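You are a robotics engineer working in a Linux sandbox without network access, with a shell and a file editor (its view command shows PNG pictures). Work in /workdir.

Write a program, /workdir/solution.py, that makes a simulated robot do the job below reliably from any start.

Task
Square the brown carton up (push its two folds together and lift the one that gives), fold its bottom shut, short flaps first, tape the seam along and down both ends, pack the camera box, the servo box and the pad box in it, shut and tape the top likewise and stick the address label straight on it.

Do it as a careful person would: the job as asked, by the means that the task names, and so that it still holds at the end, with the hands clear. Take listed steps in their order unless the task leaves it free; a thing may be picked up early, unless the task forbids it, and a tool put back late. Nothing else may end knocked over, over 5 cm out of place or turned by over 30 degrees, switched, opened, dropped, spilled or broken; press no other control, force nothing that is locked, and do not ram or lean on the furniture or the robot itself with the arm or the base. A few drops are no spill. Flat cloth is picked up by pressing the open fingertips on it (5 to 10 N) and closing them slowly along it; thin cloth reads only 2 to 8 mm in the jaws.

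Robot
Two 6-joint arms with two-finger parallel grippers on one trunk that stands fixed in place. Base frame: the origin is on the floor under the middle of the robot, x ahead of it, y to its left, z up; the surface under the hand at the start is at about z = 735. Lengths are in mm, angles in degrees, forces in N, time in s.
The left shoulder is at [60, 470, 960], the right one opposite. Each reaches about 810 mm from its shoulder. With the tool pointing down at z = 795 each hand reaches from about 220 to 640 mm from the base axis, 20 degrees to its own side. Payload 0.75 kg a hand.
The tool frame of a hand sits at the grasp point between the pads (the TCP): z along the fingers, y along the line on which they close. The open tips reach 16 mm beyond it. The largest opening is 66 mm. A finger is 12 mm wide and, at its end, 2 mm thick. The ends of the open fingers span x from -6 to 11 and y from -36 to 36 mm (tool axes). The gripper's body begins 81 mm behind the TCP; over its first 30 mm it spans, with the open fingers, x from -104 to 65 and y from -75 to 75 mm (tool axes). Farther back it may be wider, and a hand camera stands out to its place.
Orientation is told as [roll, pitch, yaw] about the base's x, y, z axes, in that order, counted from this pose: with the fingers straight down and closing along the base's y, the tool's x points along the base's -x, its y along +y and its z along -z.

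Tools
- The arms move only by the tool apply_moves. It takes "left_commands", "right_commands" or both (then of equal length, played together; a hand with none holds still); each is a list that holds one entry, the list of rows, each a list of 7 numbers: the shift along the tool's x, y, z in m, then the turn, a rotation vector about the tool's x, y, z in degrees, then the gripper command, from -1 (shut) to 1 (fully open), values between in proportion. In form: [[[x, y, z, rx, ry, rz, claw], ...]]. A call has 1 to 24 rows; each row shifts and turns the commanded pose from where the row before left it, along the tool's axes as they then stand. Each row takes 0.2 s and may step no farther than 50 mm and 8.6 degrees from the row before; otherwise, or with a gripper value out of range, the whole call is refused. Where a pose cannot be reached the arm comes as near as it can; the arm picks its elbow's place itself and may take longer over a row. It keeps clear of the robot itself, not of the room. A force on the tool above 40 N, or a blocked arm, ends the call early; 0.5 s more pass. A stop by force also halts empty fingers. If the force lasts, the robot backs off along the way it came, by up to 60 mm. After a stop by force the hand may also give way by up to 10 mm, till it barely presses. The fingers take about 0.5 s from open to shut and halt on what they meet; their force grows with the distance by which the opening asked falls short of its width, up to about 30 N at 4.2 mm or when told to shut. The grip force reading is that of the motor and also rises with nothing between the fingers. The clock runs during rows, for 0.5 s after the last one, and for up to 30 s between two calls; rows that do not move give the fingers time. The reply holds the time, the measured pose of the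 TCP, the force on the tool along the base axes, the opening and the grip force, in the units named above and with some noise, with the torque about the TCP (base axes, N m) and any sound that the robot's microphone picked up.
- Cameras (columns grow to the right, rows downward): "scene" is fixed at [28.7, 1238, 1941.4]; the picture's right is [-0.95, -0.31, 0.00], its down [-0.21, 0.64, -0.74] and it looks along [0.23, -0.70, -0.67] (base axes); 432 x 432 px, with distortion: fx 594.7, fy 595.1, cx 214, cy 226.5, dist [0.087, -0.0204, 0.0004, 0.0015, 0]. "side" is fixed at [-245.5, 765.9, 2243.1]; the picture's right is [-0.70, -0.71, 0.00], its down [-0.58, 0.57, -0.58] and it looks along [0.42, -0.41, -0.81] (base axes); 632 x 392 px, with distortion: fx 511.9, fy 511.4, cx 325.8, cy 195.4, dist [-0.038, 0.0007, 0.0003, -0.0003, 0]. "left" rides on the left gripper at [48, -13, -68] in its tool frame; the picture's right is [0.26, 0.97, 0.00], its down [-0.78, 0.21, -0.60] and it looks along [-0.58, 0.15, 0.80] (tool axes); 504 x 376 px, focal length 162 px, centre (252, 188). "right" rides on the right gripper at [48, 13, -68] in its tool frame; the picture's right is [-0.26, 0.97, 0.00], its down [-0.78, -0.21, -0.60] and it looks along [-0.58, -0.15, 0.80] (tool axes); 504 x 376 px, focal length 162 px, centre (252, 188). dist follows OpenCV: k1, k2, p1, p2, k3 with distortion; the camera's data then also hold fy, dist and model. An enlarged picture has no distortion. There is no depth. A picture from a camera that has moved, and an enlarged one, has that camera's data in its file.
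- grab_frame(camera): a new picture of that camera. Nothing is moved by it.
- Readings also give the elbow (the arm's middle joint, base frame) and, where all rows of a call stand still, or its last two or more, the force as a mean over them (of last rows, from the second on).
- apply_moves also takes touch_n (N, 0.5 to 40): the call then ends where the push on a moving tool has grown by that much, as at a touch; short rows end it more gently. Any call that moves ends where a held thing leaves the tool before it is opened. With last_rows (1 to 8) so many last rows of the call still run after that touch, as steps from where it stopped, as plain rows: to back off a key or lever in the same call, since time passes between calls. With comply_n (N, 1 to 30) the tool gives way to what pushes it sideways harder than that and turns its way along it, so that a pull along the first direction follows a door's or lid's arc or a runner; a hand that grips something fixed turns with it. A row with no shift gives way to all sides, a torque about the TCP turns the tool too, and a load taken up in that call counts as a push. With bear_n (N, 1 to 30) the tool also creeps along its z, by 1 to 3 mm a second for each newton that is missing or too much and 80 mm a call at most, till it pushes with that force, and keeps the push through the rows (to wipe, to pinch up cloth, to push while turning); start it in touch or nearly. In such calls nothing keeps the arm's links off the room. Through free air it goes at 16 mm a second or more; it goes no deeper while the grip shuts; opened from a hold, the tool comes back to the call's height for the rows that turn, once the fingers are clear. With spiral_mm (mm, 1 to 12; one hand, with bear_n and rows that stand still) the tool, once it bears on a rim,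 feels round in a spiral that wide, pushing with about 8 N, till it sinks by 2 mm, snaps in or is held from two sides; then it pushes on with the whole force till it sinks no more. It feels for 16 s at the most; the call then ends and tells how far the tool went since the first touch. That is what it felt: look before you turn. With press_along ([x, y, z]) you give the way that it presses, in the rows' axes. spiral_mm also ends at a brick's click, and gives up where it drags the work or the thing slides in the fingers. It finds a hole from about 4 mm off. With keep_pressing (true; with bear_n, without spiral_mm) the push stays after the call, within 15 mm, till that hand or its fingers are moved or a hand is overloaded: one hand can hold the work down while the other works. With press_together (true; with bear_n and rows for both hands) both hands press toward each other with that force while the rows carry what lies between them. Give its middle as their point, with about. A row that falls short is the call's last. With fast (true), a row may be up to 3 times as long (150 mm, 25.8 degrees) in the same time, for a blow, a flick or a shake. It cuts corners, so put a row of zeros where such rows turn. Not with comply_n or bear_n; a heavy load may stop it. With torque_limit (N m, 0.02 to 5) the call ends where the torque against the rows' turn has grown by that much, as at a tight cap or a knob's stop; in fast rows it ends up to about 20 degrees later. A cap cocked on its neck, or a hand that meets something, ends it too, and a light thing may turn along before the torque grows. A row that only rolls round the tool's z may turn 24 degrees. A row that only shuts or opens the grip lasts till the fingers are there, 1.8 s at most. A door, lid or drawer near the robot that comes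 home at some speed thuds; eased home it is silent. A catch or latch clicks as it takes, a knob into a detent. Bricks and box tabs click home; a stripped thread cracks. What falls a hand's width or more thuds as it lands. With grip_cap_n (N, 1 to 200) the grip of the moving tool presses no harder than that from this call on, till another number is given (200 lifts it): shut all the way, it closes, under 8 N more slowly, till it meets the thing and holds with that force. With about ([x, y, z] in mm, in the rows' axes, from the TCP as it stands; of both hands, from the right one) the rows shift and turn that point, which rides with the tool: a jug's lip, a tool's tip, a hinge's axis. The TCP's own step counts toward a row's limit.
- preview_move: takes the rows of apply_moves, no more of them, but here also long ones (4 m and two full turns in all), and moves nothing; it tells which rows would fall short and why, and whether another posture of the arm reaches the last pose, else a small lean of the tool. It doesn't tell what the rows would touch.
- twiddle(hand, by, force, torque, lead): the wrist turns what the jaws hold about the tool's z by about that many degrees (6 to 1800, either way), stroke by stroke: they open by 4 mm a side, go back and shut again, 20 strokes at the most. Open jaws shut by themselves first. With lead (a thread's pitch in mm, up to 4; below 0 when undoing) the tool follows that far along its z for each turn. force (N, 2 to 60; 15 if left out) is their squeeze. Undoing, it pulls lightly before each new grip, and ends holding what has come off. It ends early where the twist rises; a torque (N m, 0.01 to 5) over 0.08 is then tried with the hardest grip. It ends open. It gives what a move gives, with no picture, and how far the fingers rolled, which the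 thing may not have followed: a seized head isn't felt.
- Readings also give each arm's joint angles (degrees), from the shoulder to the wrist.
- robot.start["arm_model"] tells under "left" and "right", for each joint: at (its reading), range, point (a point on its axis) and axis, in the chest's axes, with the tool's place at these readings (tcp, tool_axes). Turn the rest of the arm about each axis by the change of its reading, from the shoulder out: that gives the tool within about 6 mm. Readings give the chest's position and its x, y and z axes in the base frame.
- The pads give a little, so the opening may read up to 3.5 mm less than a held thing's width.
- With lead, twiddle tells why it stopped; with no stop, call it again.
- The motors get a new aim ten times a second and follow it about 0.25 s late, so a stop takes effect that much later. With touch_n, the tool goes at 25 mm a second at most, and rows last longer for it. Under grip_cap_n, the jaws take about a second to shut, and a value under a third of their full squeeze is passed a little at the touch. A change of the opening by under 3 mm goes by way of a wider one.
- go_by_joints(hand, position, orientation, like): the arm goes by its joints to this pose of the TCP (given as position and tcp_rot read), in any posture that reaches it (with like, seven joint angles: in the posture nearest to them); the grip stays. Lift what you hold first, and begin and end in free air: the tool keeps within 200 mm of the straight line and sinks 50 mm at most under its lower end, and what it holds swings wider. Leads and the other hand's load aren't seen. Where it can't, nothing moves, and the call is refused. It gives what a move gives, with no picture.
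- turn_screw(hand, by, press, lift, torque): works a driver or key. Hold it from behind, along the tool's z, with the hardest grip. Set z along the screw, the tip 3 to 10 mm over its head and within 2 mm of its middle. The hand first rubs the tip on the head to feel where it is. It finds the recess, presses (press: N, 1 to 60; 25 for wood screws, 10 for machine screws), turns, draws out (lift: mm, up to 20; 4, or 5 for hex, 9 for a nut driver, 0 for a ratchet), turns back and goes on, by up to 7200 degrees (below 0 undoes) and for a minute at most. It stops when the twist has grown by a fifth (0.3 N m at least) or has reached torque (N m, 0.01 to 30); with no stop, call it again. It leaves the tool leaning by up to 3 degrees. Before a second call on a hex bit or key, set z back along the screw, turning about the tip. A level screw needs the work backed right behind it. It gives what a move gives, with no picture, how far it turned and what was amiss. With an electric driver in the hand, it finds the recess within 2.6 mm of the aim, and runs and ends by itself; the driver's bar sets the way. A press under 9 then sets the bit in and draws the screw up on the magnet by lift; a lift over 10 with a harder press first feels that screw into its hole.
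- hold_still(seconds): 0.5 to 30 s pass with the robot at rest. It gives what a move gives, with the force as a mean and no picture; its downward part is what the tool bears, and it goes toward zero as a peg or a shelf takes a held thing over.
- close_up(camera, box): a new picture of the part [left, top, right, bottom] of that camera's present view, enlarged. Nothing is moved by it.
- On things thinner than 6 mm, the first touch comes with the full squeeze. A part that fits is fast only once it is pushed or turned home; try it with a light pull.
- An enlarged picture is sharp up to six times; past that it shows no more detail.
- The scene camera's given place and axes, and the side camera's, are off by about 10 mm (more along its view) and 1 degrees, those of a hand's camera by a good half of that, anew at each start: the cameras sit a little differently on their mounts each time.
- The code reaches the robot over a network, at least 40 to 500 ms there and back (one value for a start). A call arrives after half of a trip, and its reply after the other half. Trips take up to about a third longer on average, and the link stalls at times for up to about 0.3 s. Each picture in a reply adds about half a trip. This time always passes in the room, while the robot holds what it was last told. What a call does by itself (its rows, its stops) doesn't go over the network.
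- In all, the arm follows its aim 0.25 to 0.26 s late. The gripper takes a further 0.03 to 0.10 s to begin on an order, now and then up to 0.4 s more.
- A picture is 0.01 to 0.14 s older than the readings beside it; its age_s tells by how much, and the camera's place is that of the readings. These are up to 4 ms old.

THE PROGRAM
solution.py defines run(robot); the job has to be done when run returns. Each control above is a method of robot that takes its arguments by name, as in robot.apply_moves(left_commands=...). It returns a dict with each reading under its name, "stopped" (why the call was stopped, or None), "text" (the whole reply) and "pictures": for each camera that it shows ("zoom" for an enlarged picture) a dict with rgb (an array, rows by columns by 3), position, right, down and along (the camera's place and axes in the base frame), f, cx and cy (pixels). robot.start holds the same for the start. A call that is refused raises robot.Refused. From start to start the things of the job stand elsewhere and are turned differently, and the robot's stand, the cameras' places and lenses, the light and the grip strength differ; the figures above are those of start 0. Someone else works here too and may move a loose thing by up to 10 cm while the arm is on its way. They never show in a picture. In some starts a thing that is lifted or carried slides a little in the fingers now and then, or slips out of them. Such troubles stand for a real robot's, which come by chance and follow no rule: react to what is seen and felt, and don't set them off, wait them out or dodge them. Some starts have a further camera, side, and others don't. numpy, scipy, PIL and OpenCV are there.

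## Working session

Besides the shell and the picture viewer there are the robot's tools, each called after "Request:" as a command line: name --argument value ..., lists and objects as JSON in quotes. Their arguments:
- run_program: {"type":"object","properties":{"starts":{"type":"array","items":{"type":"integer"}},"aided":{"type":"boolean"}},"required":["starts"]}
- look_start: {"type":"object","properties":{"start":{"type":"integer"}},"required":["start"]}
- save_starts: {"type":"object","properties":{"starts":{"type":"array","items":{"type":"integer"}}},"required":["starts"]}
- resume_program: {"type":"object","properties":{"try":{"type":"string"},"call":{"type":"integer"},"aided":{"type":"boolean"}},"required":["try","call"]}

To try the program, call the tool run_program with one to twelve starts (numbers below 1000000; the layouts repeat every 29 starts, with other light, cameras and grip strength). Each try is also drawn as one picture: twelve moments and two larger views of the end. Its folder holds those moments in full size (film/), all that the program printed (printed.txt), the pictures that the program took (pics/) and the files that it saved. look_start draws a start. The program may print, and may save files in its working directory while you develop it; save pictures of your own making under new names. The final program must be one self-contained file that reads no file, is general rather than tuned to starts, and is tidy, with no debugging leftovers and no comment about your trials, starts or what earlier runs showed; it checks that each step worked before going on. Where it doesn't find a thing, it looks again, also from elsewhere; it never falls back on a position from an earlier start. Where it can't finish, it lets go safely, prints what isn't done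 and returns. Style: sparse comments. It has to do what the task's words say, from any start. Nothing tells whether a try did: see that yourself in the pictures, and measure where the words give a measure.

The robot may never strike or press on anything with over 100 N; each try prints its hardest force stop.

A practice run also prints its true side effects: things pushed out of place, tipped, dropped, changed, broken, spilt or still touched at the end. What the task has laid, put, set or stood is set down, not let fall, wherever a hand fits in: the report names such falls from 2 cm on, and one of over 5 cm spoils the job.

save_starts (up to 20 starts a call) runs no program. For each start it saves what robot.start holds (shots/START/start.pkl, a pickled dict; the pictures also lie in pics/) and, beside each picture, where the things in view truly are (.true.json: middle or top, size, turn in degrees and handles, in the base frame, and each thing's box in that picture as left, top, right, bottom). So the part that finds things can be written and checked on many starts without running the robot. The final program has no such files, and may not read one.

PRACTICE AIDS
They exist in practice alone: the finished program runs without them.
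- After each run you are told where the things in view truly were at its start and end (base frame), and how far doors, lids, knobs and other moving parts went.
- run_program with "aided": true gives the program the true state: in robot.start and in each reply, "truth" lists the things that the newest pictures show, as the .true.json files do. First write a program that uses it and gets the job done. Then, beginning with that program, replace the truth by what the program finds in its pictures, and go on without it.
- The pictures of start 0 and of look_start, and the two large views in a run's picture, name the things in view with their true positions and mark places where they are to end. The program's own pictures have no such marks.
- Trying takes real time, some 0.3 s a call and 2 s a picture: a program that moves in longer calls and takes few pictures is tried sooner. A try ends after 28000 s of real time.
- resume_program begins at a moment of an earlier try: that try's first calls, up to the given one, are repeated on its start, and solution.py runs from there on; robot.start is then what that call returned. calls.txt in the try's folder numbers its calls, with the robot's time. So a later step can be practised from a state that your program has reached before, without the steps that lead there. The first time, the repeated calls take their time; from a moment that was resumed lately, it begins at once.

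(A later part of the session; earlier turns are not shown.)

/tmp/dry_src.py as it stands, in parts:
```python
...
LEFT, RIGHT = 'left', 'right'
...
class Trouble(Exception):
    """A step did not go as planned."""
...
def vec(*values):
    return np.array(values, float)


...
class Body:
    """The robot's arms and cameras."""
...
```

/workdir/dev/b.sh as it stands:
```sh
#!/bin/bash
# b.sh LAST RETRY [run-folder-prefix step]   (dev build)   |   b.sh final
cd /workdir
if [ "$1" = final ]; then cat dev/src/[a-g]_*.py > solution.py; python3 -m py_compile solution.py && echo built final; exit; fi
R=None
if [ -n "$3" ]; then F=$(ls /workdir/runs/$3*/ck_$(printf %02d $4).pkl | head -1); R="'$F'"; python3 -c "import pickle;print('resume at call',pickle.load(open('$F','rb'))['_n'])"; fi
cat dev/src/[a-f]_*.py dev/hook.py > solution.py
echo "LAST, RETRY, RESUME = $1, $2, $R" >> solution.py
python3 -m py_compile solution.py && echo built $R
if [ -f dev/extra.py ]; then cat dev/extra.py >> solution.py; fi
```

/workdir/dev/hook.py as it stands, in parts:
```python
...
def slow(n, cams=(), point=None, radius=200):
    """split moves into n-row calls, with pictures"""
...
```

```bash
cd /workdir; dev/L 076 0 999 a | tail -70
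```

```text
  . 375 586s a  l [ 330  320 1040] e[0.2 0.4 0.2] r0.3 F[4 1 1] o63.0   
  . 376 587s g  l [436 318 958] e[0.3 0.  0.3] r0.3 F[-4  1  0] o63.0   
  . 377 589s g  l [529 295 841] e[ 1.2 -0.1 -0.1] r0.1 F[-6  2  1] o63.0   
     fit [527.4 295.6  75.3] [98 93 34]
   find servo box (527 296 75.3) TRUE [527.0, 290.0, 755.0] -105.0 tilt 0
  . 381 591s a  l [527 296 801] e[ 0.5 -1.4 -0.8] r0.4 F[ 1 -1  1] o63.0   
  . 382 592s a  l [527 296 776] e[-2.  -0.2 -0.5] r0.4 F[1 0 2] o63.0   
  . 383 594s a  l [527 296 776] e[-1.9 -0.4 -1.4] r0.3 F[ 2  0 10] o43.5   
  . 384 598s a  l [366   8 953] e[-1.   1.  -0.4] r0.4 F[-5  6 -4] o43.3   
  . 385 601s a  l [352  -9 846] e[ 0.2  0.2 -1.8] r0.6 F[ 1 -1  1] o43.3   
     fit [-0.5  2.3 -0.8  0.3] [85]
   in_hand [-0.5  2.3 -0.8]
  . 387 602s a  l [329 -11 832] e[-0.3  1.3 -1.7] r0.2 F[ 4 -6 -3] o43.3   
  . 388 604s a  l [329 -11 786] e[-1.5 -0.2 -1.6] r0.3 F[1 0 1] o43.3   
  . 389 606s a  l [329 -11 786] e[-1.7  0.1 -3.3] r0.5 F[-3  2  1] o50.6   
  . 390 609s a  l [366   8 956] e[-0.3  2.5  0.8] r0.2 F[-1  0 -3] o50.3   
  . 391 611s a  l [366   8 956] e[-0.3  2.9  3.6] r0.2 F[-1  0 -3] o66.0   
     fit [331.6 -14.1  55.7] [32]
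  . 393 613s g  l [ 394  192 1021] e[ 0.3 -0.   0.6] r0.2 F[ 5 -2  1] o66.0   
  . 394 614s g  l [ 330  320 1040] e[ 0.4 -0.3  0.5] r0.1 F[4 0 1] o66.0   
===== 14 pack the pad box, call 394, 614s, cpu 14
     fit [373.8   2.1 -32.6  91.1 -46.5   0.3 -47.7   0.3] [54 49 49 50]
   locate (374 2 -32.6) [-46.5   0.3 -47.7   0.3] TRUE (372 -0 -34) z787 bB=90 bT=-48 fB=90 fT=-48 lW=88 rB=90
     fit [441.9 395.9   7. ] [ 46 100  57]
   find pad box (442 396 7.0) TRUE [439.0, 391.0, 751.0] 6.0 tilt 0
   plan_box pad box (442 396 7.0)
  . 402 619s a  l [ 330  320 1040] e[-0.3  0.4  0.3] r0.3 F[ 2  1 -1] o59.9   
  . 403 621s g  l [442 396 833] e[ 1.1 -0.5  0.8] r0.4 F[-3  2  0] o59.9   
     fit [437.5 390.6   8.2] [33  5  0]
     fit [354.6 374.3   8.1] [96 98 57]
   find pad box (355 374 8.1) TRUE [354.0, 370.0, 751.0] 8.0 tilt 0
  . 410 624s g  l [355 374 833] e[0.8 0.6 0.3] r0.3 F[ 5 -1 -1] o59.9   
     fit [355.5 374.2   8.1] [100  87  38]
   find pad box (355 374 8.1) TRUE [354.0, 370.0, 751.0] 8.0 tilt 0
  . 414 627s a  l [355 374 793] e[ 1.   0.  -0.4] r0.7 F[ 2 -1  3] o59.9   
  . 415 628s a  l [355 374 768] e[-1.6 -1.6  0.4] r0.2 F[2 0 2] o59.9   
  . 416 630s a  l [355 374 768] e[-2.1 -1.8 -0. ] r0.2 F[ 2 -1  6] o41.2   
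  . 417 636s a  l [365   8 949] e[-0.8 -2.5 -3.3] r0.6 F[1 0 0] o41.2   
  . 418 638s a  l [377  30 838] e[ 1.3  0.7 -2.7] r0.3 F[ 1 -1  0] o41.2   
     fit [-1.8  2.6  0.1  0.1] [85]
   in_hand [-1.8  2.6  0.1]
  . 420 639s a  l [370  51 824] e[ 0.4  0.2 -2.2] r0.3 F[ 5 -7 -2] o41.2   
  . 421 641s a  l [370  51 778] e[ 0.7  2.  -1.2] r0.3 F[ 1 -2  1] o41.2   
  . 422 643s a  l [370  51 778] e[ 1.8  2.3 -2.1] r0.3 F[ 1 -2  2] o47.4   
  . 423 646s a  l [364   6 952] e[-1.1  0.5 -1.4] r0.5 F[-5  9 -3] o47.3   
  . 424 648s a  l [364   6 952] e[-0.8  0.5 -1.1] r0.6 F[-1  3  0] o66.0   
     fit [373.8  52.6  57.8] [57]
  . 426 650s g  l [ 398  193 1015] e[0.3 0.  0.7] r0.4 F[ 5 -2  2] o66.0   
  . 427 652s g  l [ 330  320 1040] e[ 0.1 -0.7  0.7] r0.2 F[3 0 1] o66.0   
===== 15 fold the short top flaps, call 427, 652s, cpu 16
  . 428 654s a  l [ 330  320 1040] e[0.3 0.3 0.6] r0.4 F[ 2 -1  0] o0.1   
  . 429 655s g  l [304 222 975] e[ 1.  -0.3  0.4] r0.1 F[-3  2 -1] o0.1   
  . 430 657s g  l [239  82 945] e[0.9 0.3 0.3] r0.1 F[-2  3 -1] o0.1   
  . 431 659s a  r [ 330 -320 1040] e[-3.5 -0.1  3.3] r0.8 F[ 0 -1  0] o0.1   
  . 432 662s g  r [502 -90 945] e[-0.8 -1.  -0.5] r0.3 F[-8 -6 -2] o0.1   
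  . 433 665s a  l [302  42 850] e[-2.3  0.5  3.3] r0.2 F[-1  1  6] o0.1 r [440 -47 850] e[ 13.4 -10.1   7.1] r1.8 F[ 9 -2  9] o0.1   
  . 434 667s a  l [284  53 808] e[ 3.2 -1.3  3.4] r0.6 F[ 2 -1  4] o0.1 r [458 -58 808] e[ 1.1  4.  19.7] r2.1 F[-10 -10  17] o0.1   
  . 436 678s a  l [291  49 945] e[-1.5 -0.8  0. ] r0.6 F[ 0 -1 -3] o0.1 r [450 -55 945] e[ 0.1 -0.2  1. ] r0.4 F[-1  0 -3] o0.1   
  . 437 680s g  l [337 215 983] e[-0.5  0.4  0.5] r0.1 F[ 3 -3  0] o0.1   
  . 438 682s g  l [ 330  320 1040] e[-0.9 -0.1  0.4] r0.5 F[4 0 0] o0.1   
  . 439 684s a  l [ 330  320 1040] e[-1.3  0.2  0.6] r0.5 F[4 0 0] o66.0   
  . 440 686s g  r [ 330 -320 1040] e[1.  0.2 1. ] r0.3 F[4 1 2] o0.1   
  . 441 688s a  r [ 330 -320 1040] e[ 0.3 -0.5  0.4] r0.5 F[4 0 2] o66.1   
     fit [349.6  18.2 -35.7  91.8 -43.4  83.5 -46.7  86.5] [46 50 20 46]
     fit [348.3  19.  -35.6  91.5 -47.2  12.5 -47.3  84.7] [58 50 31 57]
     fit [349.5  17.5 -35.7  92.  -43.   82.9 -47.   15. ] [43 41 21 45]
     fit [348.1  18.7 -35.6  91.5 -47.1  12.5 -47.4   3.5] [54 41 31 57]
   locate (348 19 -35.6) [-47.2  12.5 -47.3  84.7] TRUE (346 17 -36) z787 bB=90 bT=-48 fB=90 fT=-48 lB=90 lT=13 lW=88 rB=90 rT=86
   TROUBLE a short flap still stands ['fold_short_flaps:1477']
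===== FAILED fold the short top flaps
```

```bash
cd /workdir; dev/L 076 0 999 a | grep -v "^     fit" | cut -c1-190 | sed -n 1,135p
```

```text
## 076_start0/log.txt
===== 4 stand it bottom up, call 166, 232s, cpu 1
   lying (362 142 -101.3) 91.5 TRUE [361.0, 137.0, 737.0] -101.0 tilt 0 lW=92
  . 171 236s g  l [396 322 868] e[-0.2  0.5 -0.1] r0.2 F[1 0 1] o65.9   
  . 172 238s g  r [ 421 -246  897] e[ 0.2 -0.6  0.4] r0.4 F[1 0 3] o65.7   
  . 173 240s g  r [322 -31 871] e[-0.  -0.2 -0.5] r0.3 F[0 1 2] o65.7   
  . 174 241s a  l [387 281 818] e[2.2 0.4 3.8] r0.7 F[ 2  1 -2] o65.9 r [330  10 821] e[-1.6 -1.8  1.9] r0.4 F[-2 -4  2] o65.7   
  . 175 244s a  l [385 270 833] e[ 0.5  4.2 -2.7] r0.7 F[ 6 16 -4] o66.0 r [333  21 836] e[ -0.2  -2.7 -10.1] r1.0 F[ -1 -10  -5] o65.0   
  . 176 249s a  l [384 158 910] e[-0.1  2.8  0.4] r1.0 F[-4 15  1] o66.1 r [387 -96 913] e[ 1.8 -4.  -2.9] r0.6 F[ -4 -17   1] o65.0   
  . 177 250s a  l [384 158 910] e[0.2 3.1 0.2] r0.9 F[-5 15  2] o66.1 r [388 -96 913] e[ 1.8 -3.7 -2.3] r0.4 F[ -4 -17   0] o65.0   
  . 178 252s a  l [384 158 863] e[4.6 3.4 2.1] r1.1 F[-3 18  4] o66.1 r [388 -96 866] e[ 3.8 -3.9  0.8] r0.9 F[ -5 -18   4] o65.0   
  . 179 254s a  l [384 176 863] e[ 0.5 -0.7  0.2] r0.4 F[ 4 -1 -2] o66.1 r [ 388 -114  866] e[0.3 1.  0.9] r0.1 F[ 4  3 -3] o65.7   
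  . 180 255s a  l [383 261 945] e[ 2.7 -0.5  1.2] r0.4 F[ 4  0 -1] o66.1 r [ 385 -199  949] e[ 2.1 -0.3  1.5] r0.5 F[ 4  0 -2] o65.7   
  . 181 257s g  l [ 330  320 1040] e[ 0.   0.1 -0.3] r0.2 F[3 0 1] o66.1   
  . 182 260s g  r [ 559 -410 1010] e[-0.2 -0.2  0.1] r0.3 F[ 5  1 -1] o65.7   
  . 183 262s g  r [ 330 -320 1040] e[ 0.1 -0.2 -0.2] r0.3 F[4 1 0] o65.7   
   locate (383 30 -88.5) [-0.1 -2.3 -1.4 -2.8] TRUE (380 26 -89) z861 lW=87
===== 5 fold the short bottom flaps, call 187, 262s, cpu 3
  . 188 266s a  l [ 330  320 1040] e[-0.8  1.1 -1.2] r0.2 F[ 0  0 -2] o0.0   
  . 189 268s g  l [ 381  187 1019] e[-0.6  0.9 -0. ] r0.4 F[-4  2 -2] o0.0   
  . 190 270s a  r [ 330 -320 1040] e[-1.4 -0.1  0.4] r0.3 F[ 3  1 -1] o0.0   
  . 191 272s g  r [ 390 -127 1019] e[-1.2 -1.3 -0.7] r0.3 F[-4 -5 -2] o0.0   
  . 192 275s a  l [383 112 924] e[ 1.1 -4.   9.4] r1.5 F[ 2 -2 10] o0.0 r [387 -52 924] e[ 1.   4.4 10.5] r1.7 F[4 3 8] o0.0   
  . 193 277s a  l [383 133 882] e[ -0.4 -12.4  13.6] r2.6 F[  3 -12  16] o0.0 r [388 -73 882] e[-2.5  9.7 15.7] r2.8 F[ 5 13  6] o0.0   
  . 195 288s a  l [ 383  125 1019] e[1.1 0.1 1.4] r0.6 F[ 0  0 -3] o0.0 r [ 388  -65 1019] e[-0.4 -1.9  0.6] r0.2 F[-2  0 -3] o0.0   
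  . 196 290s g  l [ 330  320 1040] e[0.8 0.  0. ] r0.3 F[ 4 -1  1] o0.0   
  . 197 292s a  l [ 330  320 1040] e[0.9 0.9 0.3] r0.5 F[ 3 -1  0] o66.3   
  . 198 294s g  r [ 330 -320 1040] e[ 1.  -0.1  0.8] r0.2 F[5 0 1] o0.0   
  . 199 296s a  r [ 330 -320 1040] e[ 0.7 -0.5  0.5] r0.3 F[4 0 0] o65.7   
   locate (380 31 -88.4) [-1.2 83.3 -1.6 86.6] TRUE (378 28 -88) z861 lB=86 lW=89 rB=85
===== 6 move it beside the gun, call 203, 296s, cpu 5
  . 204 301s a  l [ 330  320 1040] e[-0.   0.6  0.5] r0.5 F[ 2  0 -1] o44.1   
  . 205 303s g  l [ 455   93 1038] e[ 0.   0.6 -0.6] r0.2 F[-4  3 -1] o44.1   
  . 206 304s a  l [455  93 968] e[-0.6 -1.7 -0.3] r0.2 F[0 0 2] o44.1   
  . 207 306s a  l [455  93 968] e[-0.6 -1.8 -0.8] r0.2 F[-1  1  6] o2.4   
  . 208 312s a  l [376  98 970] e[ 0.9  2.3 -0.1] r0.1 F[-2  3  0] o2.4   
  . 209 313s a  l [373  97 970] e[ 0.8  1.  -0.8] r0.3 F[-3  4  0] o2.4   
  . 210 314s a  l [373  97 970] e[ 1.2 -0.2 -0.1] r0.5 F[-1  3  1] o40.6   
  . 211 316s a  l [ 373   97 1038] e[-1.4  1.9  2.8] r0.4 F[ 0  0 -2] o40.6   
  . 212 318s g  l [ 330  320 1040] e[-0.4  0.1  0.1] r0.2 F[4 0 1] o40.6   
  . 213 320s a  l [ 330  320 1040] e[-1.  -0.1  0.6] r0.4 F[4 0 0] o66.2   
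   locate (380 5 -34.0) [-0.9 77.7 -1.5 87. ] TRUE (378 1 -34) z861 lB=86 lW=87 rB=85
===== 7 fold the long bottom flaps, call 217, 320s, cpu 6
  . 218 324s a  l [ 330  320 1040] e[-1.7  0.   0.3] r0.5 F[1 0 0] o0.0   
  . 219 325s g  l [ 446  118 1063] e[-0.2  0.6 -0.3] r0.3 F[-4  2 -1] o0.0   
  . 220 327s a  r [ 330 -320 1040] e[-0.8 -1.   1.1] r0.7 F[1 0 0] o0.0   
  . 221 329s g  r [ 327 -243 1018] e[ 0.1 -0.6 -0. ] r0.1 F[-4 -3 -2] o0.0   
  . 222 331s g  r [ 302 -105 1063] e[ 0.2 -0.2 -0.2] r0.1 F[-2 -4 -1] o0.0   
  . 223 333s a  l [437 103 982] e[ 0.4 -0.7 -0.8] r0.4 F[ 0 -1  1] o0.0 r [312 -91 982] e[ 1.4 -0.8  0.5] r0.2 F[-2 -4 -1] o0.0   
  . 224 336s a  l [389  33 926] e[ 0.5 -0.6  6.7] r1.0 F[0 0 6] o0.0 r [360 -19 925] e[ 3.5 -1.4  7.7] r1.1 F[ 0 -1  8] o0.0   
  . 226 344s a  l [ 423   83 1004] e[ 1.2 -0.2  1.8] r0.2 F[ 0  0 -2] o0.0 r [ 325  -71 1004] e[-2.8 -0.7 -0.9] r0.3 F[2 5 0] o0.0   
  . 227 346s g  l [ 330  320 1040] e[ 0.4 -0.5  0.5] r0.3 F[4 0 0] o0.0   
  . 228 347s a  l [ 330  320 1040] e[-1.2  0.   0.9] r0.6 F[ 5 -1  1] o65.8   
  . 229 349s g  r [ 347 -238  991] e[-0.   0.5  0.4] r0.2 F[5 3 0] o0.0   
  . 230 351s g  r [ 330 -320 1040] e[-0.4  0.1  0.1] r0.2 F[4 1 0] o0.0   
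  . 231 353s a  r [ 330 -320 1040] e[-0.9 -0.1  1. ] r0.5 F[4 1 0] o66.1   
   locate (384 7 -36.1) [48.4 84.4 48.7 88. ] TRUE (381 3 -36) z861 bB=52 fB=49 lB=88 lW=89 rB=88
===== 8 tape the bottom, call 235, 353s, cpu 7
   locate (384 8 -36.2) [48.6 81.2 50.7 88.7] TRUE (381 3 -36) z861 bB=52 fB=49 lB=88 lW=89 rB=88
  . 240 358s a  r [ 330 -320 1040] e[-2.  -0.1  0.6] r0.5 F[4 0 0] o39.8   
  . 241 360s g  r [ 360 -314  938] e[-0.1 -0.2  0.7] r0.2 F[-4 -2  0] o39.8   
  . 242 362s g  r [ 398 -286  854] e[ 0.3 -0.2  0.4] r0.3 F[-4 -2  1] o39.8   
   find tape gun (435 -273 -4.9) TRUE [433.0, -275.0, 764.0] -5.0 tilt 0
  . 246 365s a  r [ 398 -286  794] e[-0.9  0.1  1. ] r0.5 F[2 0 2] o39.8   
  . 247 366s a  r [ 398 -286  764] e[-0.1  0.6 -0.2] r0.5 F[1 1 2] o39.8   
  . 248 368s a  r [ 398 -286  764] e[-0.5  0.3 -0.7] r0.6 F[-2 -1  6] o21.7   
  . 249 369s a  r [ 398 -286  944] e[ 1.   0.9 -0.2] r0.6 F[ 0 -1 -7] o21.7   
  . 250 375s a  r [ 560 -209 1169] e[ 0.9  0.9 -0.7] r0.4 F[-4 -4 -3] o21.7   
  . 251 377s a  r [ 547 -112 1160] e[ 0.3 -0.6 -3. ] r0.4 F[-5 -3 -4] o21.7   
  . 252 379s g  l [ 344   38 1021] e[0.5 0.4 0.1] r0.2 F[-2  5 -1] o65.8   
  . 253 381s a  l [344  38 941] e[-0.2 -2.9  7.7] r1.3 F[ 1  0 10] o65.5   
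  . 254 383s a  l [344  38 928] e[ 0.9 -3.   2.7] r0.7 F[-3  1 38] o65.0   
  . 255 386s a  r [ 599 -149 1008] e[-0.2 -1.6 -3.2] r0.6 F[-5 -2 -3] o21.7   
   in_hand [ 2.  -1.2 -1. ]
  . 257 387s a  r [ 589 -140 1010] e[ 0.1 -1.3  2.1] r0.5 F[ 6  2 -7] o21.7   
  . 258 388s a  r [ 580 -134 1010] e[ 1.3 -3.9  0.6] r0.4 F[ 7  2 -7] o21.7   
  . 259 392s a  r [ 580 -134 1045] e[-0.   0.2 -0.8] r0.6 F[ 3 -3 -8] o23.3 HEARD rip, rip  
  . 260 393s a  r [ 582 -135 1045] e[-0.  -0.4  1.9] r0.1 F[-3 -1 -5] o21.7   
  . 261 397s a  r [ 496  -72 1110] e[-1.7 -1.   2.6] r0.6 F[ 6  4 -5] o21.6   
   in_hand [ 2.6  0.2 -1.1]
  . 263 398s a  r [ 496  -72 1107] e[-0.9 -1.3  3.4] r0.6 F[ 5  3 -5] o21.6   
  . 264 402s a  r [ 443  -33 1110] e[ 1.5 -2.4 -2.7] r0.6 F[4 3 0] o21.6 HEARD rip, rip  
  . 265 405s a  l [332  47 971] e[-2.  -0.9  1.5] r0.4 F[ 0  0 -3] o66.0   
  . 266 409s a  l [445 117 991] e[0.6 2.1 0.6] r0.1 F[-4  2  0] o0.0   
  . 267 414s a  r [ 306   67 1108] e[ 3.8 -0.6 -2.6] r0.8 F[ 0 -5  5] o21.6 HEARD rip, rip, rip  
  . 268 416s a  r [ 295   75 1107] e[ 2.4 -0.1 -2.5] r0.5 F[-1 -5  4] o21.6 HEARD rip  
  . 269 419s a  l [436  37 928] e[ 0.1 -0.7  2.1] r0.6 F[-4  5 28] o0.0   
  . 270 421s a  r [ 262   99 1104] e[ 3.3 -0.  -3.1] r0.8 F[ 0 -5  3] o21.6 HEARD rip  
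  . 271 426s a  r [ 163  171 1011] e[-0.4 -0.4 -1.2] r0.5 F[ 0 -7 -3] o21.6   
   in_hand [ 0.  -0.4  2.8]
  . 273 428s a  r [ 167  169 1011] e[ 0.7 -0.2  3.4] r0.2 F[ 0  7 -7] o21.6   
  . 274 431s a  r [167 169 981] e[ 2.1  0.  -2. ] r0.5 F[-4  3 -2] o22.8 HEARD rip, rip  
  . 275 432s a  r [161 173 981] e[ 0.5 -0.4 -1.3] r0.2 F[ 0 -6 -3] o22.8   
  . 276 434s a  r [ 179  160 1020] e[1.7 0.6 0.8] r0.1 F[ 0  6 -7] o22.8   
  . 277 435s a  r [ 167  169 1020] e[ 0.4  0.3 -5.2] r0.5 F[ 1 -6 -3] o22.8   
  . 278 436s a  r [ 154  178 1020] e[ 0.2 -1.2 -3.7] r0.5 F[ 0 -6 -3] o22.8   
  . 279 437s a  r [ 142  187 1020] e[ 0.7 -1.  -3. ] r0.5 F[ 0 -7 -2] o22.8 HEARD snap  
  . 280 438s a  r [ 145  185 1038] e[ 2.6 -0.6  2.3] r0.4 F[ 0  0 -8] o22.8   
  . 281 441s a  l [471  86 991] e[1.7 1.  2.6] r0.4 F[ 1  0 -2] o0.0   
  . 282 443s g  l [ 330  320 1040] e[-0.4 -0.6  0.8] r0.3 F[4 0 0] o0.0   
  . 283 445s a  l [ 330  320 1040] e[-1.5  0.4  0.7] r0.8 F[3 0 0] o66.1   
  . 284 449s a  r [ 385    9 1168] e[-0.3 -0.   2.2] r0.7 F[ 4  6 -4] o22.2   
   in_hand [2.3 0.7 0. ]
  . 286 452s a  r [ 548 -111 1167] e[ 1.5 -1.5 -1.8] r0.8 F[-5 -3 -6] o21.6   
  . 287 458s a  r [ 457 -284  979] e[-0.2  0.3  0.1] r0.3 F[-4 -2 -4] o21.6   
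  . 288 460s a  r [ 391 -286  943] e[ 0.  -0.5  0.3] r0.5 F[-5 -4 -7] o21.6   
   in_hand [-0.8 -1.5 -4.8]
  . 290 462s a  r [ 392 -286  802] e[ 0.2 -1.5  0.2] r0.4 F[ 1  0 -2] o21.6   
  . 291 463s a  r [ 392 -286  772] e[-0.  -1.5  0.3] r0.2 F[ 2  0 -1] o21.6   
  . 292 464s a  r [ 392 -286  759] e[0.8 0.5 4.2] r0.4 F[-1 -2  7] o21.6   
  . 293 465s a  r [ 392 -286  761] e[-0.7  0.3  2.3] r0.3 F[ 1  1 -2] o21.6   
  . 294 467s a  r [ 392 -286  761] e[-1.4  0.2  2.4] r0.4 F[ 1  0 -3] o39.9   
  . 295 468s a  r [ 392 -286  892] e[-0.5  1.7 -1.3] r0.5 F[-1 -2 -3] o39.9   
  . 296 470s g  r [ 352 -314  952] e[-0.1  0.1  0.1] r0.2 F[4 2 0] o39.9   
  . 297 472s g  r [ 330 -320 1040] e[-0.4  0.1  0.6] r0.3 F[4 2 0] o39.9   
  . 298 474s a  r [ 330 -320 1040] e[-0.9 -0.1  1. ] r0.5 F[4 0 0] o65.6   
   locate (384 7 -36.0) [87.1 88.5 88.  90. ] TRUE (381 3 -36) z861 bB=90 fB=90 lB=90 lW=88 rB=90
===== 9 turn it upright, call 302, 474s, cpu 10
  . 303 477s a  l [ 330  320 1040] e[-2.6  0.   2.6] r0.5 F[ 2  0 -1] o0.0   
  . 304 479s g  l [462 121 925] e[-0.1 -0.   0.1] r0.2 F[-5  4  1] o0.0   
  . 305 481s g  r [ 393 -290  912] e[ 0.  -0.1  0.5] r0.1 F[1 1 3] o65.6   
  . 306 483s g  r [ 302 -108  919] e[ 0.2 -0.6 -0.1] r0.3 F[0 2 3] o65.6   
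  . 307 485s a  l [439  89 865] e[1.4 1.7 4.2] r0.6 F[ 5 -2 -2] o0.0 r [325 -77 859] e[-1.4 -0.2  1.8] r0.2 F[-2 -3  3] o65.6   
  . 308 486s a  l [435  84 865] e[2.2 0.8 3.8] r0.7 F[8 9 0] o0.0 r [329 -71 859] e[-1.1  1.2  1.3] r0.2 F[ -9 -13   4] o65.6   
  . 309 492s a  l [432  77 930] e[-1.5  0.3  1.8] r0.5 F[ 7  9 -2] o0.0 r [323 -74 921] e[-1.  -1.6 -3.6] r0.9 F[ -7 -11  -4] o65.7   
  . 310 497s a  l [432  77 825] e[-1.   0.1 -3.1] r0.4 F[5 8 0] o0.0 r [328 -77 825] e[-2.9  0.8  3.2] r0.8 F[ -9 -10   3] o65.7   
  . 311 499s a  l [432  77 801] e[ 0.2 -0.7 -1.7] r0.4 F[ 5 11  1] o0.0 r [329 -77 801] e[-3.2  1.1  1.1] r0.7 F[-12 -12   3] o65.8   
  . 312 501s a  l [447  98 810] e[-0.  -1.1  0.7] r0.2 F[ 0  0 -2] o0.0 r [313 -98 810] e[ 0.7  0.3 -0.2] r0.4 F[ 2  3 -4] o65.7   
  . 313 502s a  l [468 126 911] e[-0.4 -1.2  4.2] r0.3 F[ 0 -1 -2] o0.0 r [ 291 -126  907] e[-1.3  0.4  1.2] r0.3 F[ 3  2 -3] o65.7   
  . 314 504s g  l [ 330  320 1040] e[-0.4 -0.1  0.5] r0.3 F[ 3 -1  0] o0.0   
  . 315 506s a  l [ 330  320 1040] e[-1.8  0.4  0.1] r0.4 F[ 3  0 -1] o66.0   
  . 316 508s g  r [ 398 -289  890] e[ 0.3 -0.1 -0.1] r0.2 F[-1  2 -3] o65.7   
  . 317 511s g  r [ 330 -320 1040] e[0.  0.2 0.8] r0.2 F[ 0  0 -2] o65.7   
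   locate (375 5 -34.3) [ 0.3  0.7 -0.2  0.9] TRUE (372 1 -34) z787 bB=90 fB=90 lB=90 lW=88 rB=90
===== 10 line it up, call 321, 511s, cpu 11
```

View /workdir/runs/076_start0/film.png

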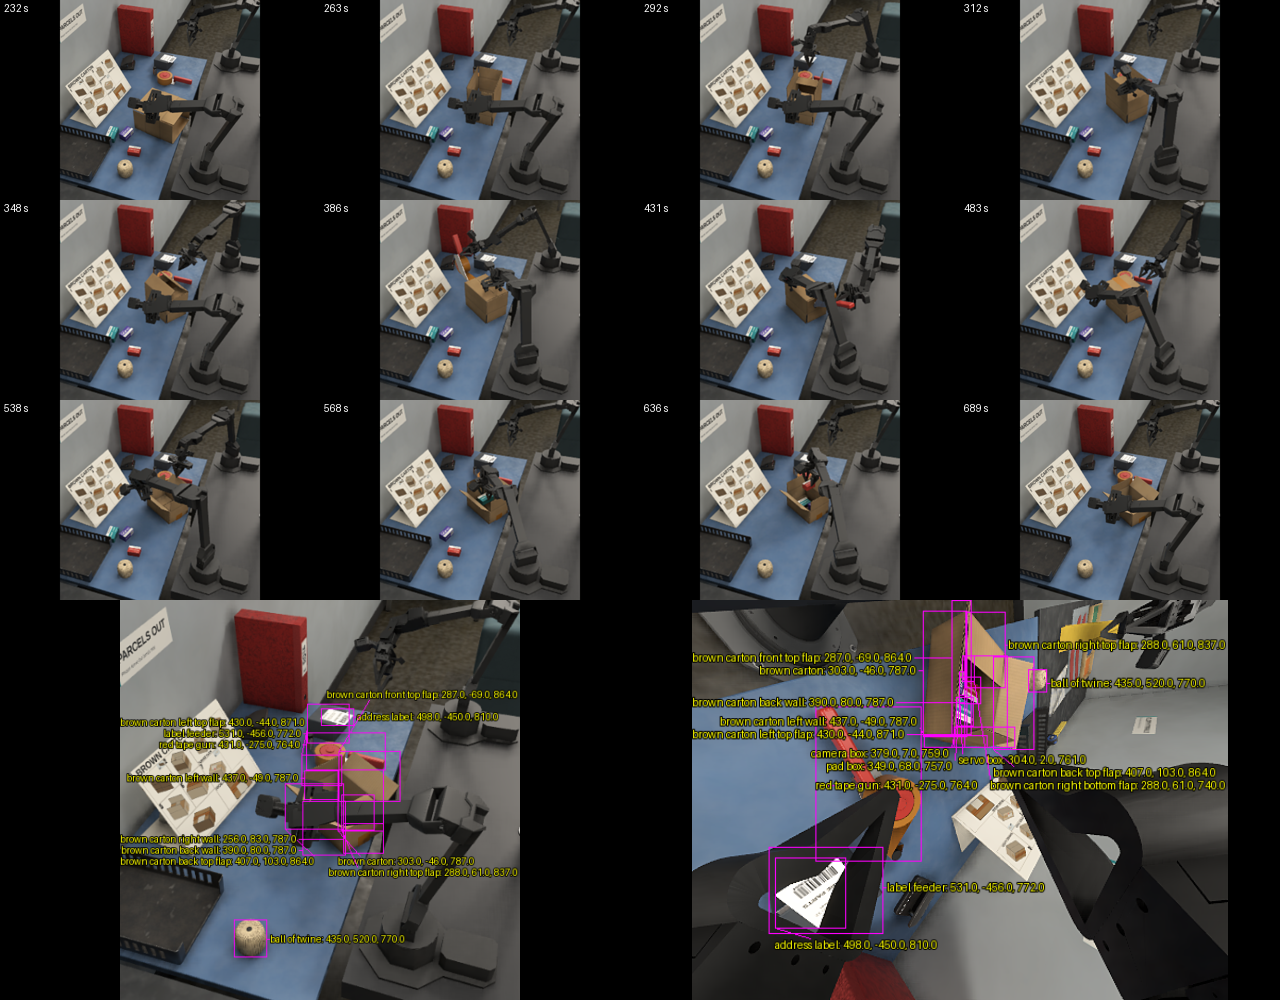

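```bash
cd /workdir; cat > dev/extra.py <<'E'
_go = Body.go
def go(self, *legs, speed=150):
    if speed == 80:
        undo = slow(1, (RIGHT, LEFT, 'side', 'scene'), vec(380, 0, 850), 190); _go(self, *legs, speed=60); raise Trouble('enough')
    _go(self, *legs, speed=speed)
Body.go = go
E
dev/b.sh 20 0 076 15
```

```text
resume at call 427
built '/workdir/runs/076_start0/ck_15.pkl'
```

Request:
resume_program --try "076_start0" --call 427 --aided true

```text
start 0: the program ran to its end; ended at 693 s after 80 calls; force stops 0; side effects: carton left top is still touched; carton right top is still touched; picture: runs/077_start0/film.png
truly, at the start (base frame, mm): brown carton middle [361.0, 96.0, 737.0], turned -94.0 degrees; camera box middle [613.0, 236.0, 752.0], turned 89.0 degrees; brown carton inside top [317.0, 99.0, 813.0], turned -94.0 degrees; servo box middle [523.0, 282.0, 755.0], turned -104.0 degrees; pad box middle [439.0, 391.0, 751.0], turned 6.0 degrees; address label middle [498.0, -450.0, 810.0], turned -100.0 degrees; ball of twine middle [435.0, 520.0, 770.0], turned -90.0 degrees; brown carton back bottom flap middle [261.0, -47.0, 746.0], turned to 0.0 degrees (shut 90.0, open 0.0); brown carton back wall middle [350.0, -54.0, 746.0], turned to 178.0 degrees (shut 90.0, open 0.0); brown carton left wall middle [364.0, 131.0, 743.0], turned to 2.0 degrees (shut 90.0, open 0.0); brown carton left top flap middle [449.0, 124.0, 743.0], turned to 0.0 degrees (shut 90.0, open 0.0); brown carton back top flap middle [438.0, -61.0, 746.0], turned to 0.0 degrees (shut 90.0, open 0.0); brown carton front bottom flap middle [273.0, 103.0, 737.0], turned to 0.0 degrees (shut 90.0, open 0.0); brown carton left bottom flap middle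 [279.0, 137.0, 743.0], turned to 0.0 degrees (shut 90.0, open 0.0); brown carton front top flap middle [450.0, 89.0, 737.0], turned to 0.0 degrees (shut 90.0, open 0.0); red tape gun middle [433.0, -275.0, 764.0], turned -5.0 degrees
truly, at the end (base frame, mm): brown carton middle [333.0, -67.0, 787.0], turned 146.0 degrees; camera box middle [405.0, -11.0, 759.0], turned 58.0 degrees; servo box middle [332.0, -18.0, 761.0], turned -123.0 degrees; pad box middle [372.0, 51.0, 757.0], turned 57.0 degrees; address label middle [498.0, -450.0, 810.0], turned -100.0 degrees; brown carton left top flap middle [435.0, -43.0, 839.0], turned to 83.0 degrees (shut 90.0, open 0.0); brown carton right top flap middle [313.0, 40.0, 841.0], turned to 80.3 degrees (shut 90.0, open 0.0); brown carton left wall middle [467.0, -63.0, 787.0], turned to 88.3 degrees (shut 90.0, open 0.0); brown carton right wall middle [281.0, 60.0, 787.0], turned to 88.3 degrees (shut 90.0, open 0.0); brown carton left bottom flap middle [435.0, -43.0, 740.0], turned to 89.7 degrees (shut 90.0, open 0.0); brown carton right bottom flap middle [313.0, 40.0, 740.0], turned to 89.7 degrees (shut 90.0, open 0.0); brown carton front top flap middle [318.0, -90.0, 864.0], turned to -47.9 degrees (shut 90.0, open 0.0); brown carton back wall middle [415.0, 64.0, 787.0], turned to 91.7 degrees (shut 90.0, open 0.0); brown carton back top flap middle [430.0, 87.0, 864.0], turned to -47.8 degrees (shut 90.0, open 0.0); brown carton front bottom flap middle [355.0, -35.0, 737.0], turned to 90.1 degrees (shut 90.0, open 0.0); brown carton back bottom flap middle [394.0, 32.0, 737.0], turned to 90.0 degrees (shut 90.0, open 0.0)
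truly, parts that move: brown carton back bottom flap turns from 90 (shut) to 0 (open) degrees: 0 at the start, -1.1 to 90.3 on the way, 90 at the end; brown carton back wall turns from 90 (shut) to 0 (open) degrees: 178 at the start, 88.1 to 178 on the way, 91.7 at the end; brown carton left wall turns from 90 (shut) to 0 (open) degrees: 2 at the start, 2 to 91.9 on the way, 88.3 at the end; brown carton left top flap turns from 90 (shut) to 0 (open) degrees: 0 at the start, 0 to 83 on the way, 83 at the end; brown carton back top flap turns from 90 (shut) to 0 (open) degrees: 0 at the start, -84.3 to 2.4 on the way, -47.8 at the end; brown carton front bottom flap turns from 90 (shut) to 0 (open) degrees: 0 at the start, 0 to 90.3 on the way, 90.1 at the end; brown carton left bottom flap turns from 90 (shut) to 0 (open) degrees: 0 at the start, 0 to 143.2 on the way, 89.7 at the end; brown carton front top flap turns from 90 (shut) to 0 (open) degrees: 0 at the start, -47.9 to 0 on the way, -47.9 at the end
```

```bash
cd /workdir; rm dev/extra.py; dev/L 077 0 999 a | cut -c1-190; ls runs/077*/s0*
```

```text
## 077_start0/log.txt
===== 15 fold the short top flaps, call 427, 650s, cpu 1
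  . 428 652s a  l [ 330  320 1040] e[0.3 0.2 0.8] r0.4 F[3 0 0] o0.1   
  . 429 653s g  l [304 222 975] e[1.1 0.  0.6] r0.4 F[-3  2  0] o0.1   
  . 430 655s g  l [239  82 945] e[0.6 0.3 0. ] r0.1 F[-1  4  0] o0.1   
  . 431 657s a  r [ 330 -320 1040] e[-3.4 -0.3  3.6] r0.8 F[0 0 0] o0.0   
  . 432 660s g  r [502 -90 945] e[-1.6 -1.4 -1.3] r0.5 F[-8 -5 -2] o0.0   
  . 433 661s a  l [239  82 935] e[-0.4 -1.3  0.8] r0.4 F[1 0 2] o0.1 r [501 -89 935] e[ 0.4 -1.3 -0.7] r0.2 F[-7 -6 -2] o0.0   
       TRUE (373 -1 -34) z787 bB=90 bT=-48 fB=90 fT=-48 lB=90 lW=88 rB=90
  . 438 663s a  l [240  81 925] e[-0.2 -0.1  0.7] r0.4 F[ 0 -1  2] o0.1 r [500 -88 925] e[-0.6  0.4 -0.4] r0.2 F[-9 -6 -2] o0.0   
       TRUE (373 -1 -34) z787 bT=-48 fB=90 fT=-48 lB=90 lW=88 rB=90
  . 443 665s a  l [241  80 915] e[-0.4  0.8  0.3] r0.3 F[ 0 -1  2] o0.1 r [500 -87 915] e[-1.1  0.4 -1.7] r0.4 F[-8 -6 -1] o0.0   
       TRUE (373 -1 -34) z787 bT=-48 fB=90 fT=-48 lB=90 lW=88 rB=90
  . 448 667s a  l [242  80 905] e[ 0.7  1.4 -0.8] r0.3 F[ 0 -1  2] o0.1 r [499 -87 905] e[-0.8  0.9  2.5] r0.1 F[-2 -2  1] o0.0   
       TRUE (373 -1 -34) z787 bT=-48 fB=90 fT=-48 lB=90 lW=88 rB=90
  . 453 669s a  l [250  75 904] e[ 0.5  0.8 -1.6] r0.2 F[-2  3 -1] o0.1 r [491 -81 904] e[-1.5  1.5 -0.5] r0.3 F[8 6 1] o0.0   
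       TRUE (373 -1 -34) z787 bT=-48 fB=90 fT=-48 lB=90 lW=88 rB=90
  . 458 672s a  l [258  70 903] e[ 1.3  0.8 -1.3] r0.2 F[-2  4  0] o0.1 r [483 -76 903] e[-1.1  0.8  0.5] r0.1 F[6 4 0] o0.0   
       TRUE (373 -1 -34) z787 bT=-48 fB=90 fT=-48 lB=90 lW=88 rB=90
  . 463 674s a  l [266  64 902] e[0.8 0.2 0.2] r0.3 F[-2  4  0] o0.1 r [475 -71 902] e[-2.3 -0.3  0.2] r0.5 F[-1 -1 -2] o0.0   
       TRUE (373 -1 -34) z787 bT=-48 fB=90 fT=-48 lB=90 lW=88 rB=90
  . 468 676s a  l [274  59 901] e[-0.6  0.1 -0. ] r0.2 F[-4  5  0] o0.1 r [467 -65 901] e[ 1.2 -3.2  1.8] r0.2 F[ 1 -2 -3] o0.0   
       TRUE (373 -1 -34) z787 bT=-48 fB=90 fT=-48 lB=90 lT=5 lW=88 rB=90 rT=6
  . 473 678s a  l [282  54 900] e[-2.3  0.3 -0.2] r0.5 F[-4  6  1] o0.1 r [459 -60 900] e[ 4.4 -5.4  3.8] r0.6 F[ 4  1 -1] o0.0   
       TRUE (373 -2 -34) z787 bT=-48 fB=90 fT=-48 lB=90 lT=9 lW=88 rB=90 rT=11
  . 478 680s a  l [289  50 891] e[-3.6 -1.3  2.7] r0.3 F[-6  6  4] o0.1 r [453 -56 891] e[ 6.2 -7.5  1.7] r0.7 F[ 0 -6  5] o0.0   
       TRUE (374 -2 -34) z787 bT=-48 fB=90 fT=-48 lB=90 lT=17 lW=88 rB=90 rT=21
  . 483 683s a  l [295  46 883] e[-3.8 -3.   1.5] r0.5 F[-7  6  3] o0.1 r [447 -51 883] e[ 9.5 -8.6  3.1] r1.4 F[7 0 5] o0.0   
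       TRUE (374 -2 -34) z787 bT=-48 fB=90 fT=-48 lB=90 lT=27 lW=88 rB=90 rT=35
  . 488 685s a  l [301  42 875] e[-2.5 -3.1  2.6] r0.3 F[-5  5  5] o0.1 r [441 -47 875] e[ 9.4 -8.1  2.2] r1.1 F[ -4 -11   4] o0.0   
       TRUE (374 -2 -34) z787 bB=90 bT=-48 fB=90 fT=-48 lB=90 lT=43 lW=88 rB=90 rT=51
  . 493 687s a  l [301  42 866] e[ 0.1 -4.5  5.8] r1.0 F[ 0 -3  8] o0.1 r [441 -47 866] e[ 4.9 -4.6  4.3] r0.8 F[3 0 7] o0.0   
       TRUE (374 -2 -34) z787 bB=90 bT=-48 fB=90 fT=-48 lB=90 lT=57 lW=88 rB=90 rT=59
  . 498 689s a  l [301  42 858] e[ 1.5 -3.8  7.3] r1.3 F[ 0 -2  8] o0.1 r [440 -47 858] e[ 2.6 -1.7  5. ] r0.5 F[ 1 -2  7] o0.0   
       TRUE (374 -2 -34) z787 bB=90 bT=-48 fB=90 fT=-48 lB=90 lT=70 lW=88 rB=90 rT=68
  . 503 691s a  l [302  42 850] e[ 2.7 -4.1  8.1] r1.5 F[ 1 -4  8] o0.1 r [440 -47 850] e[ 0.8 -0.4  5.8] r0.5 F[ 0 -1  7] o0.0   
       TRUE (374 -2 -34) z787 bB=90 bT=-48 fB=90 fT=-48 lB=90 lT=83 lW=88 rB=90 rT=80
   TROUBLE enough ['fold_short_flaps:1470', 'go:1879']
===== FAILED fold the short top flaps
runs/077_start0/s0437.jpg
runs/077_start0/s0442.jpg
runs/077_start0/s0447.jpg
runs/077_start0/s0452.jpg
runs/077_start0/s0457.jpg
runs/077_start0/s0462.jpg
runs/077_start0/s0467.jpg
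runs/077_start0/s0472.jpg
runs/077_start0/s0477.jpg
runs/077_start0/s0482.jpg
runs/077_start0/s0487.jpg
runs/077_start0/s0492.jpg
runs/077_start0/s0497.jpg
runs/077_start0/s0502.jpg
runs/077_start0/s0507.jpg
```

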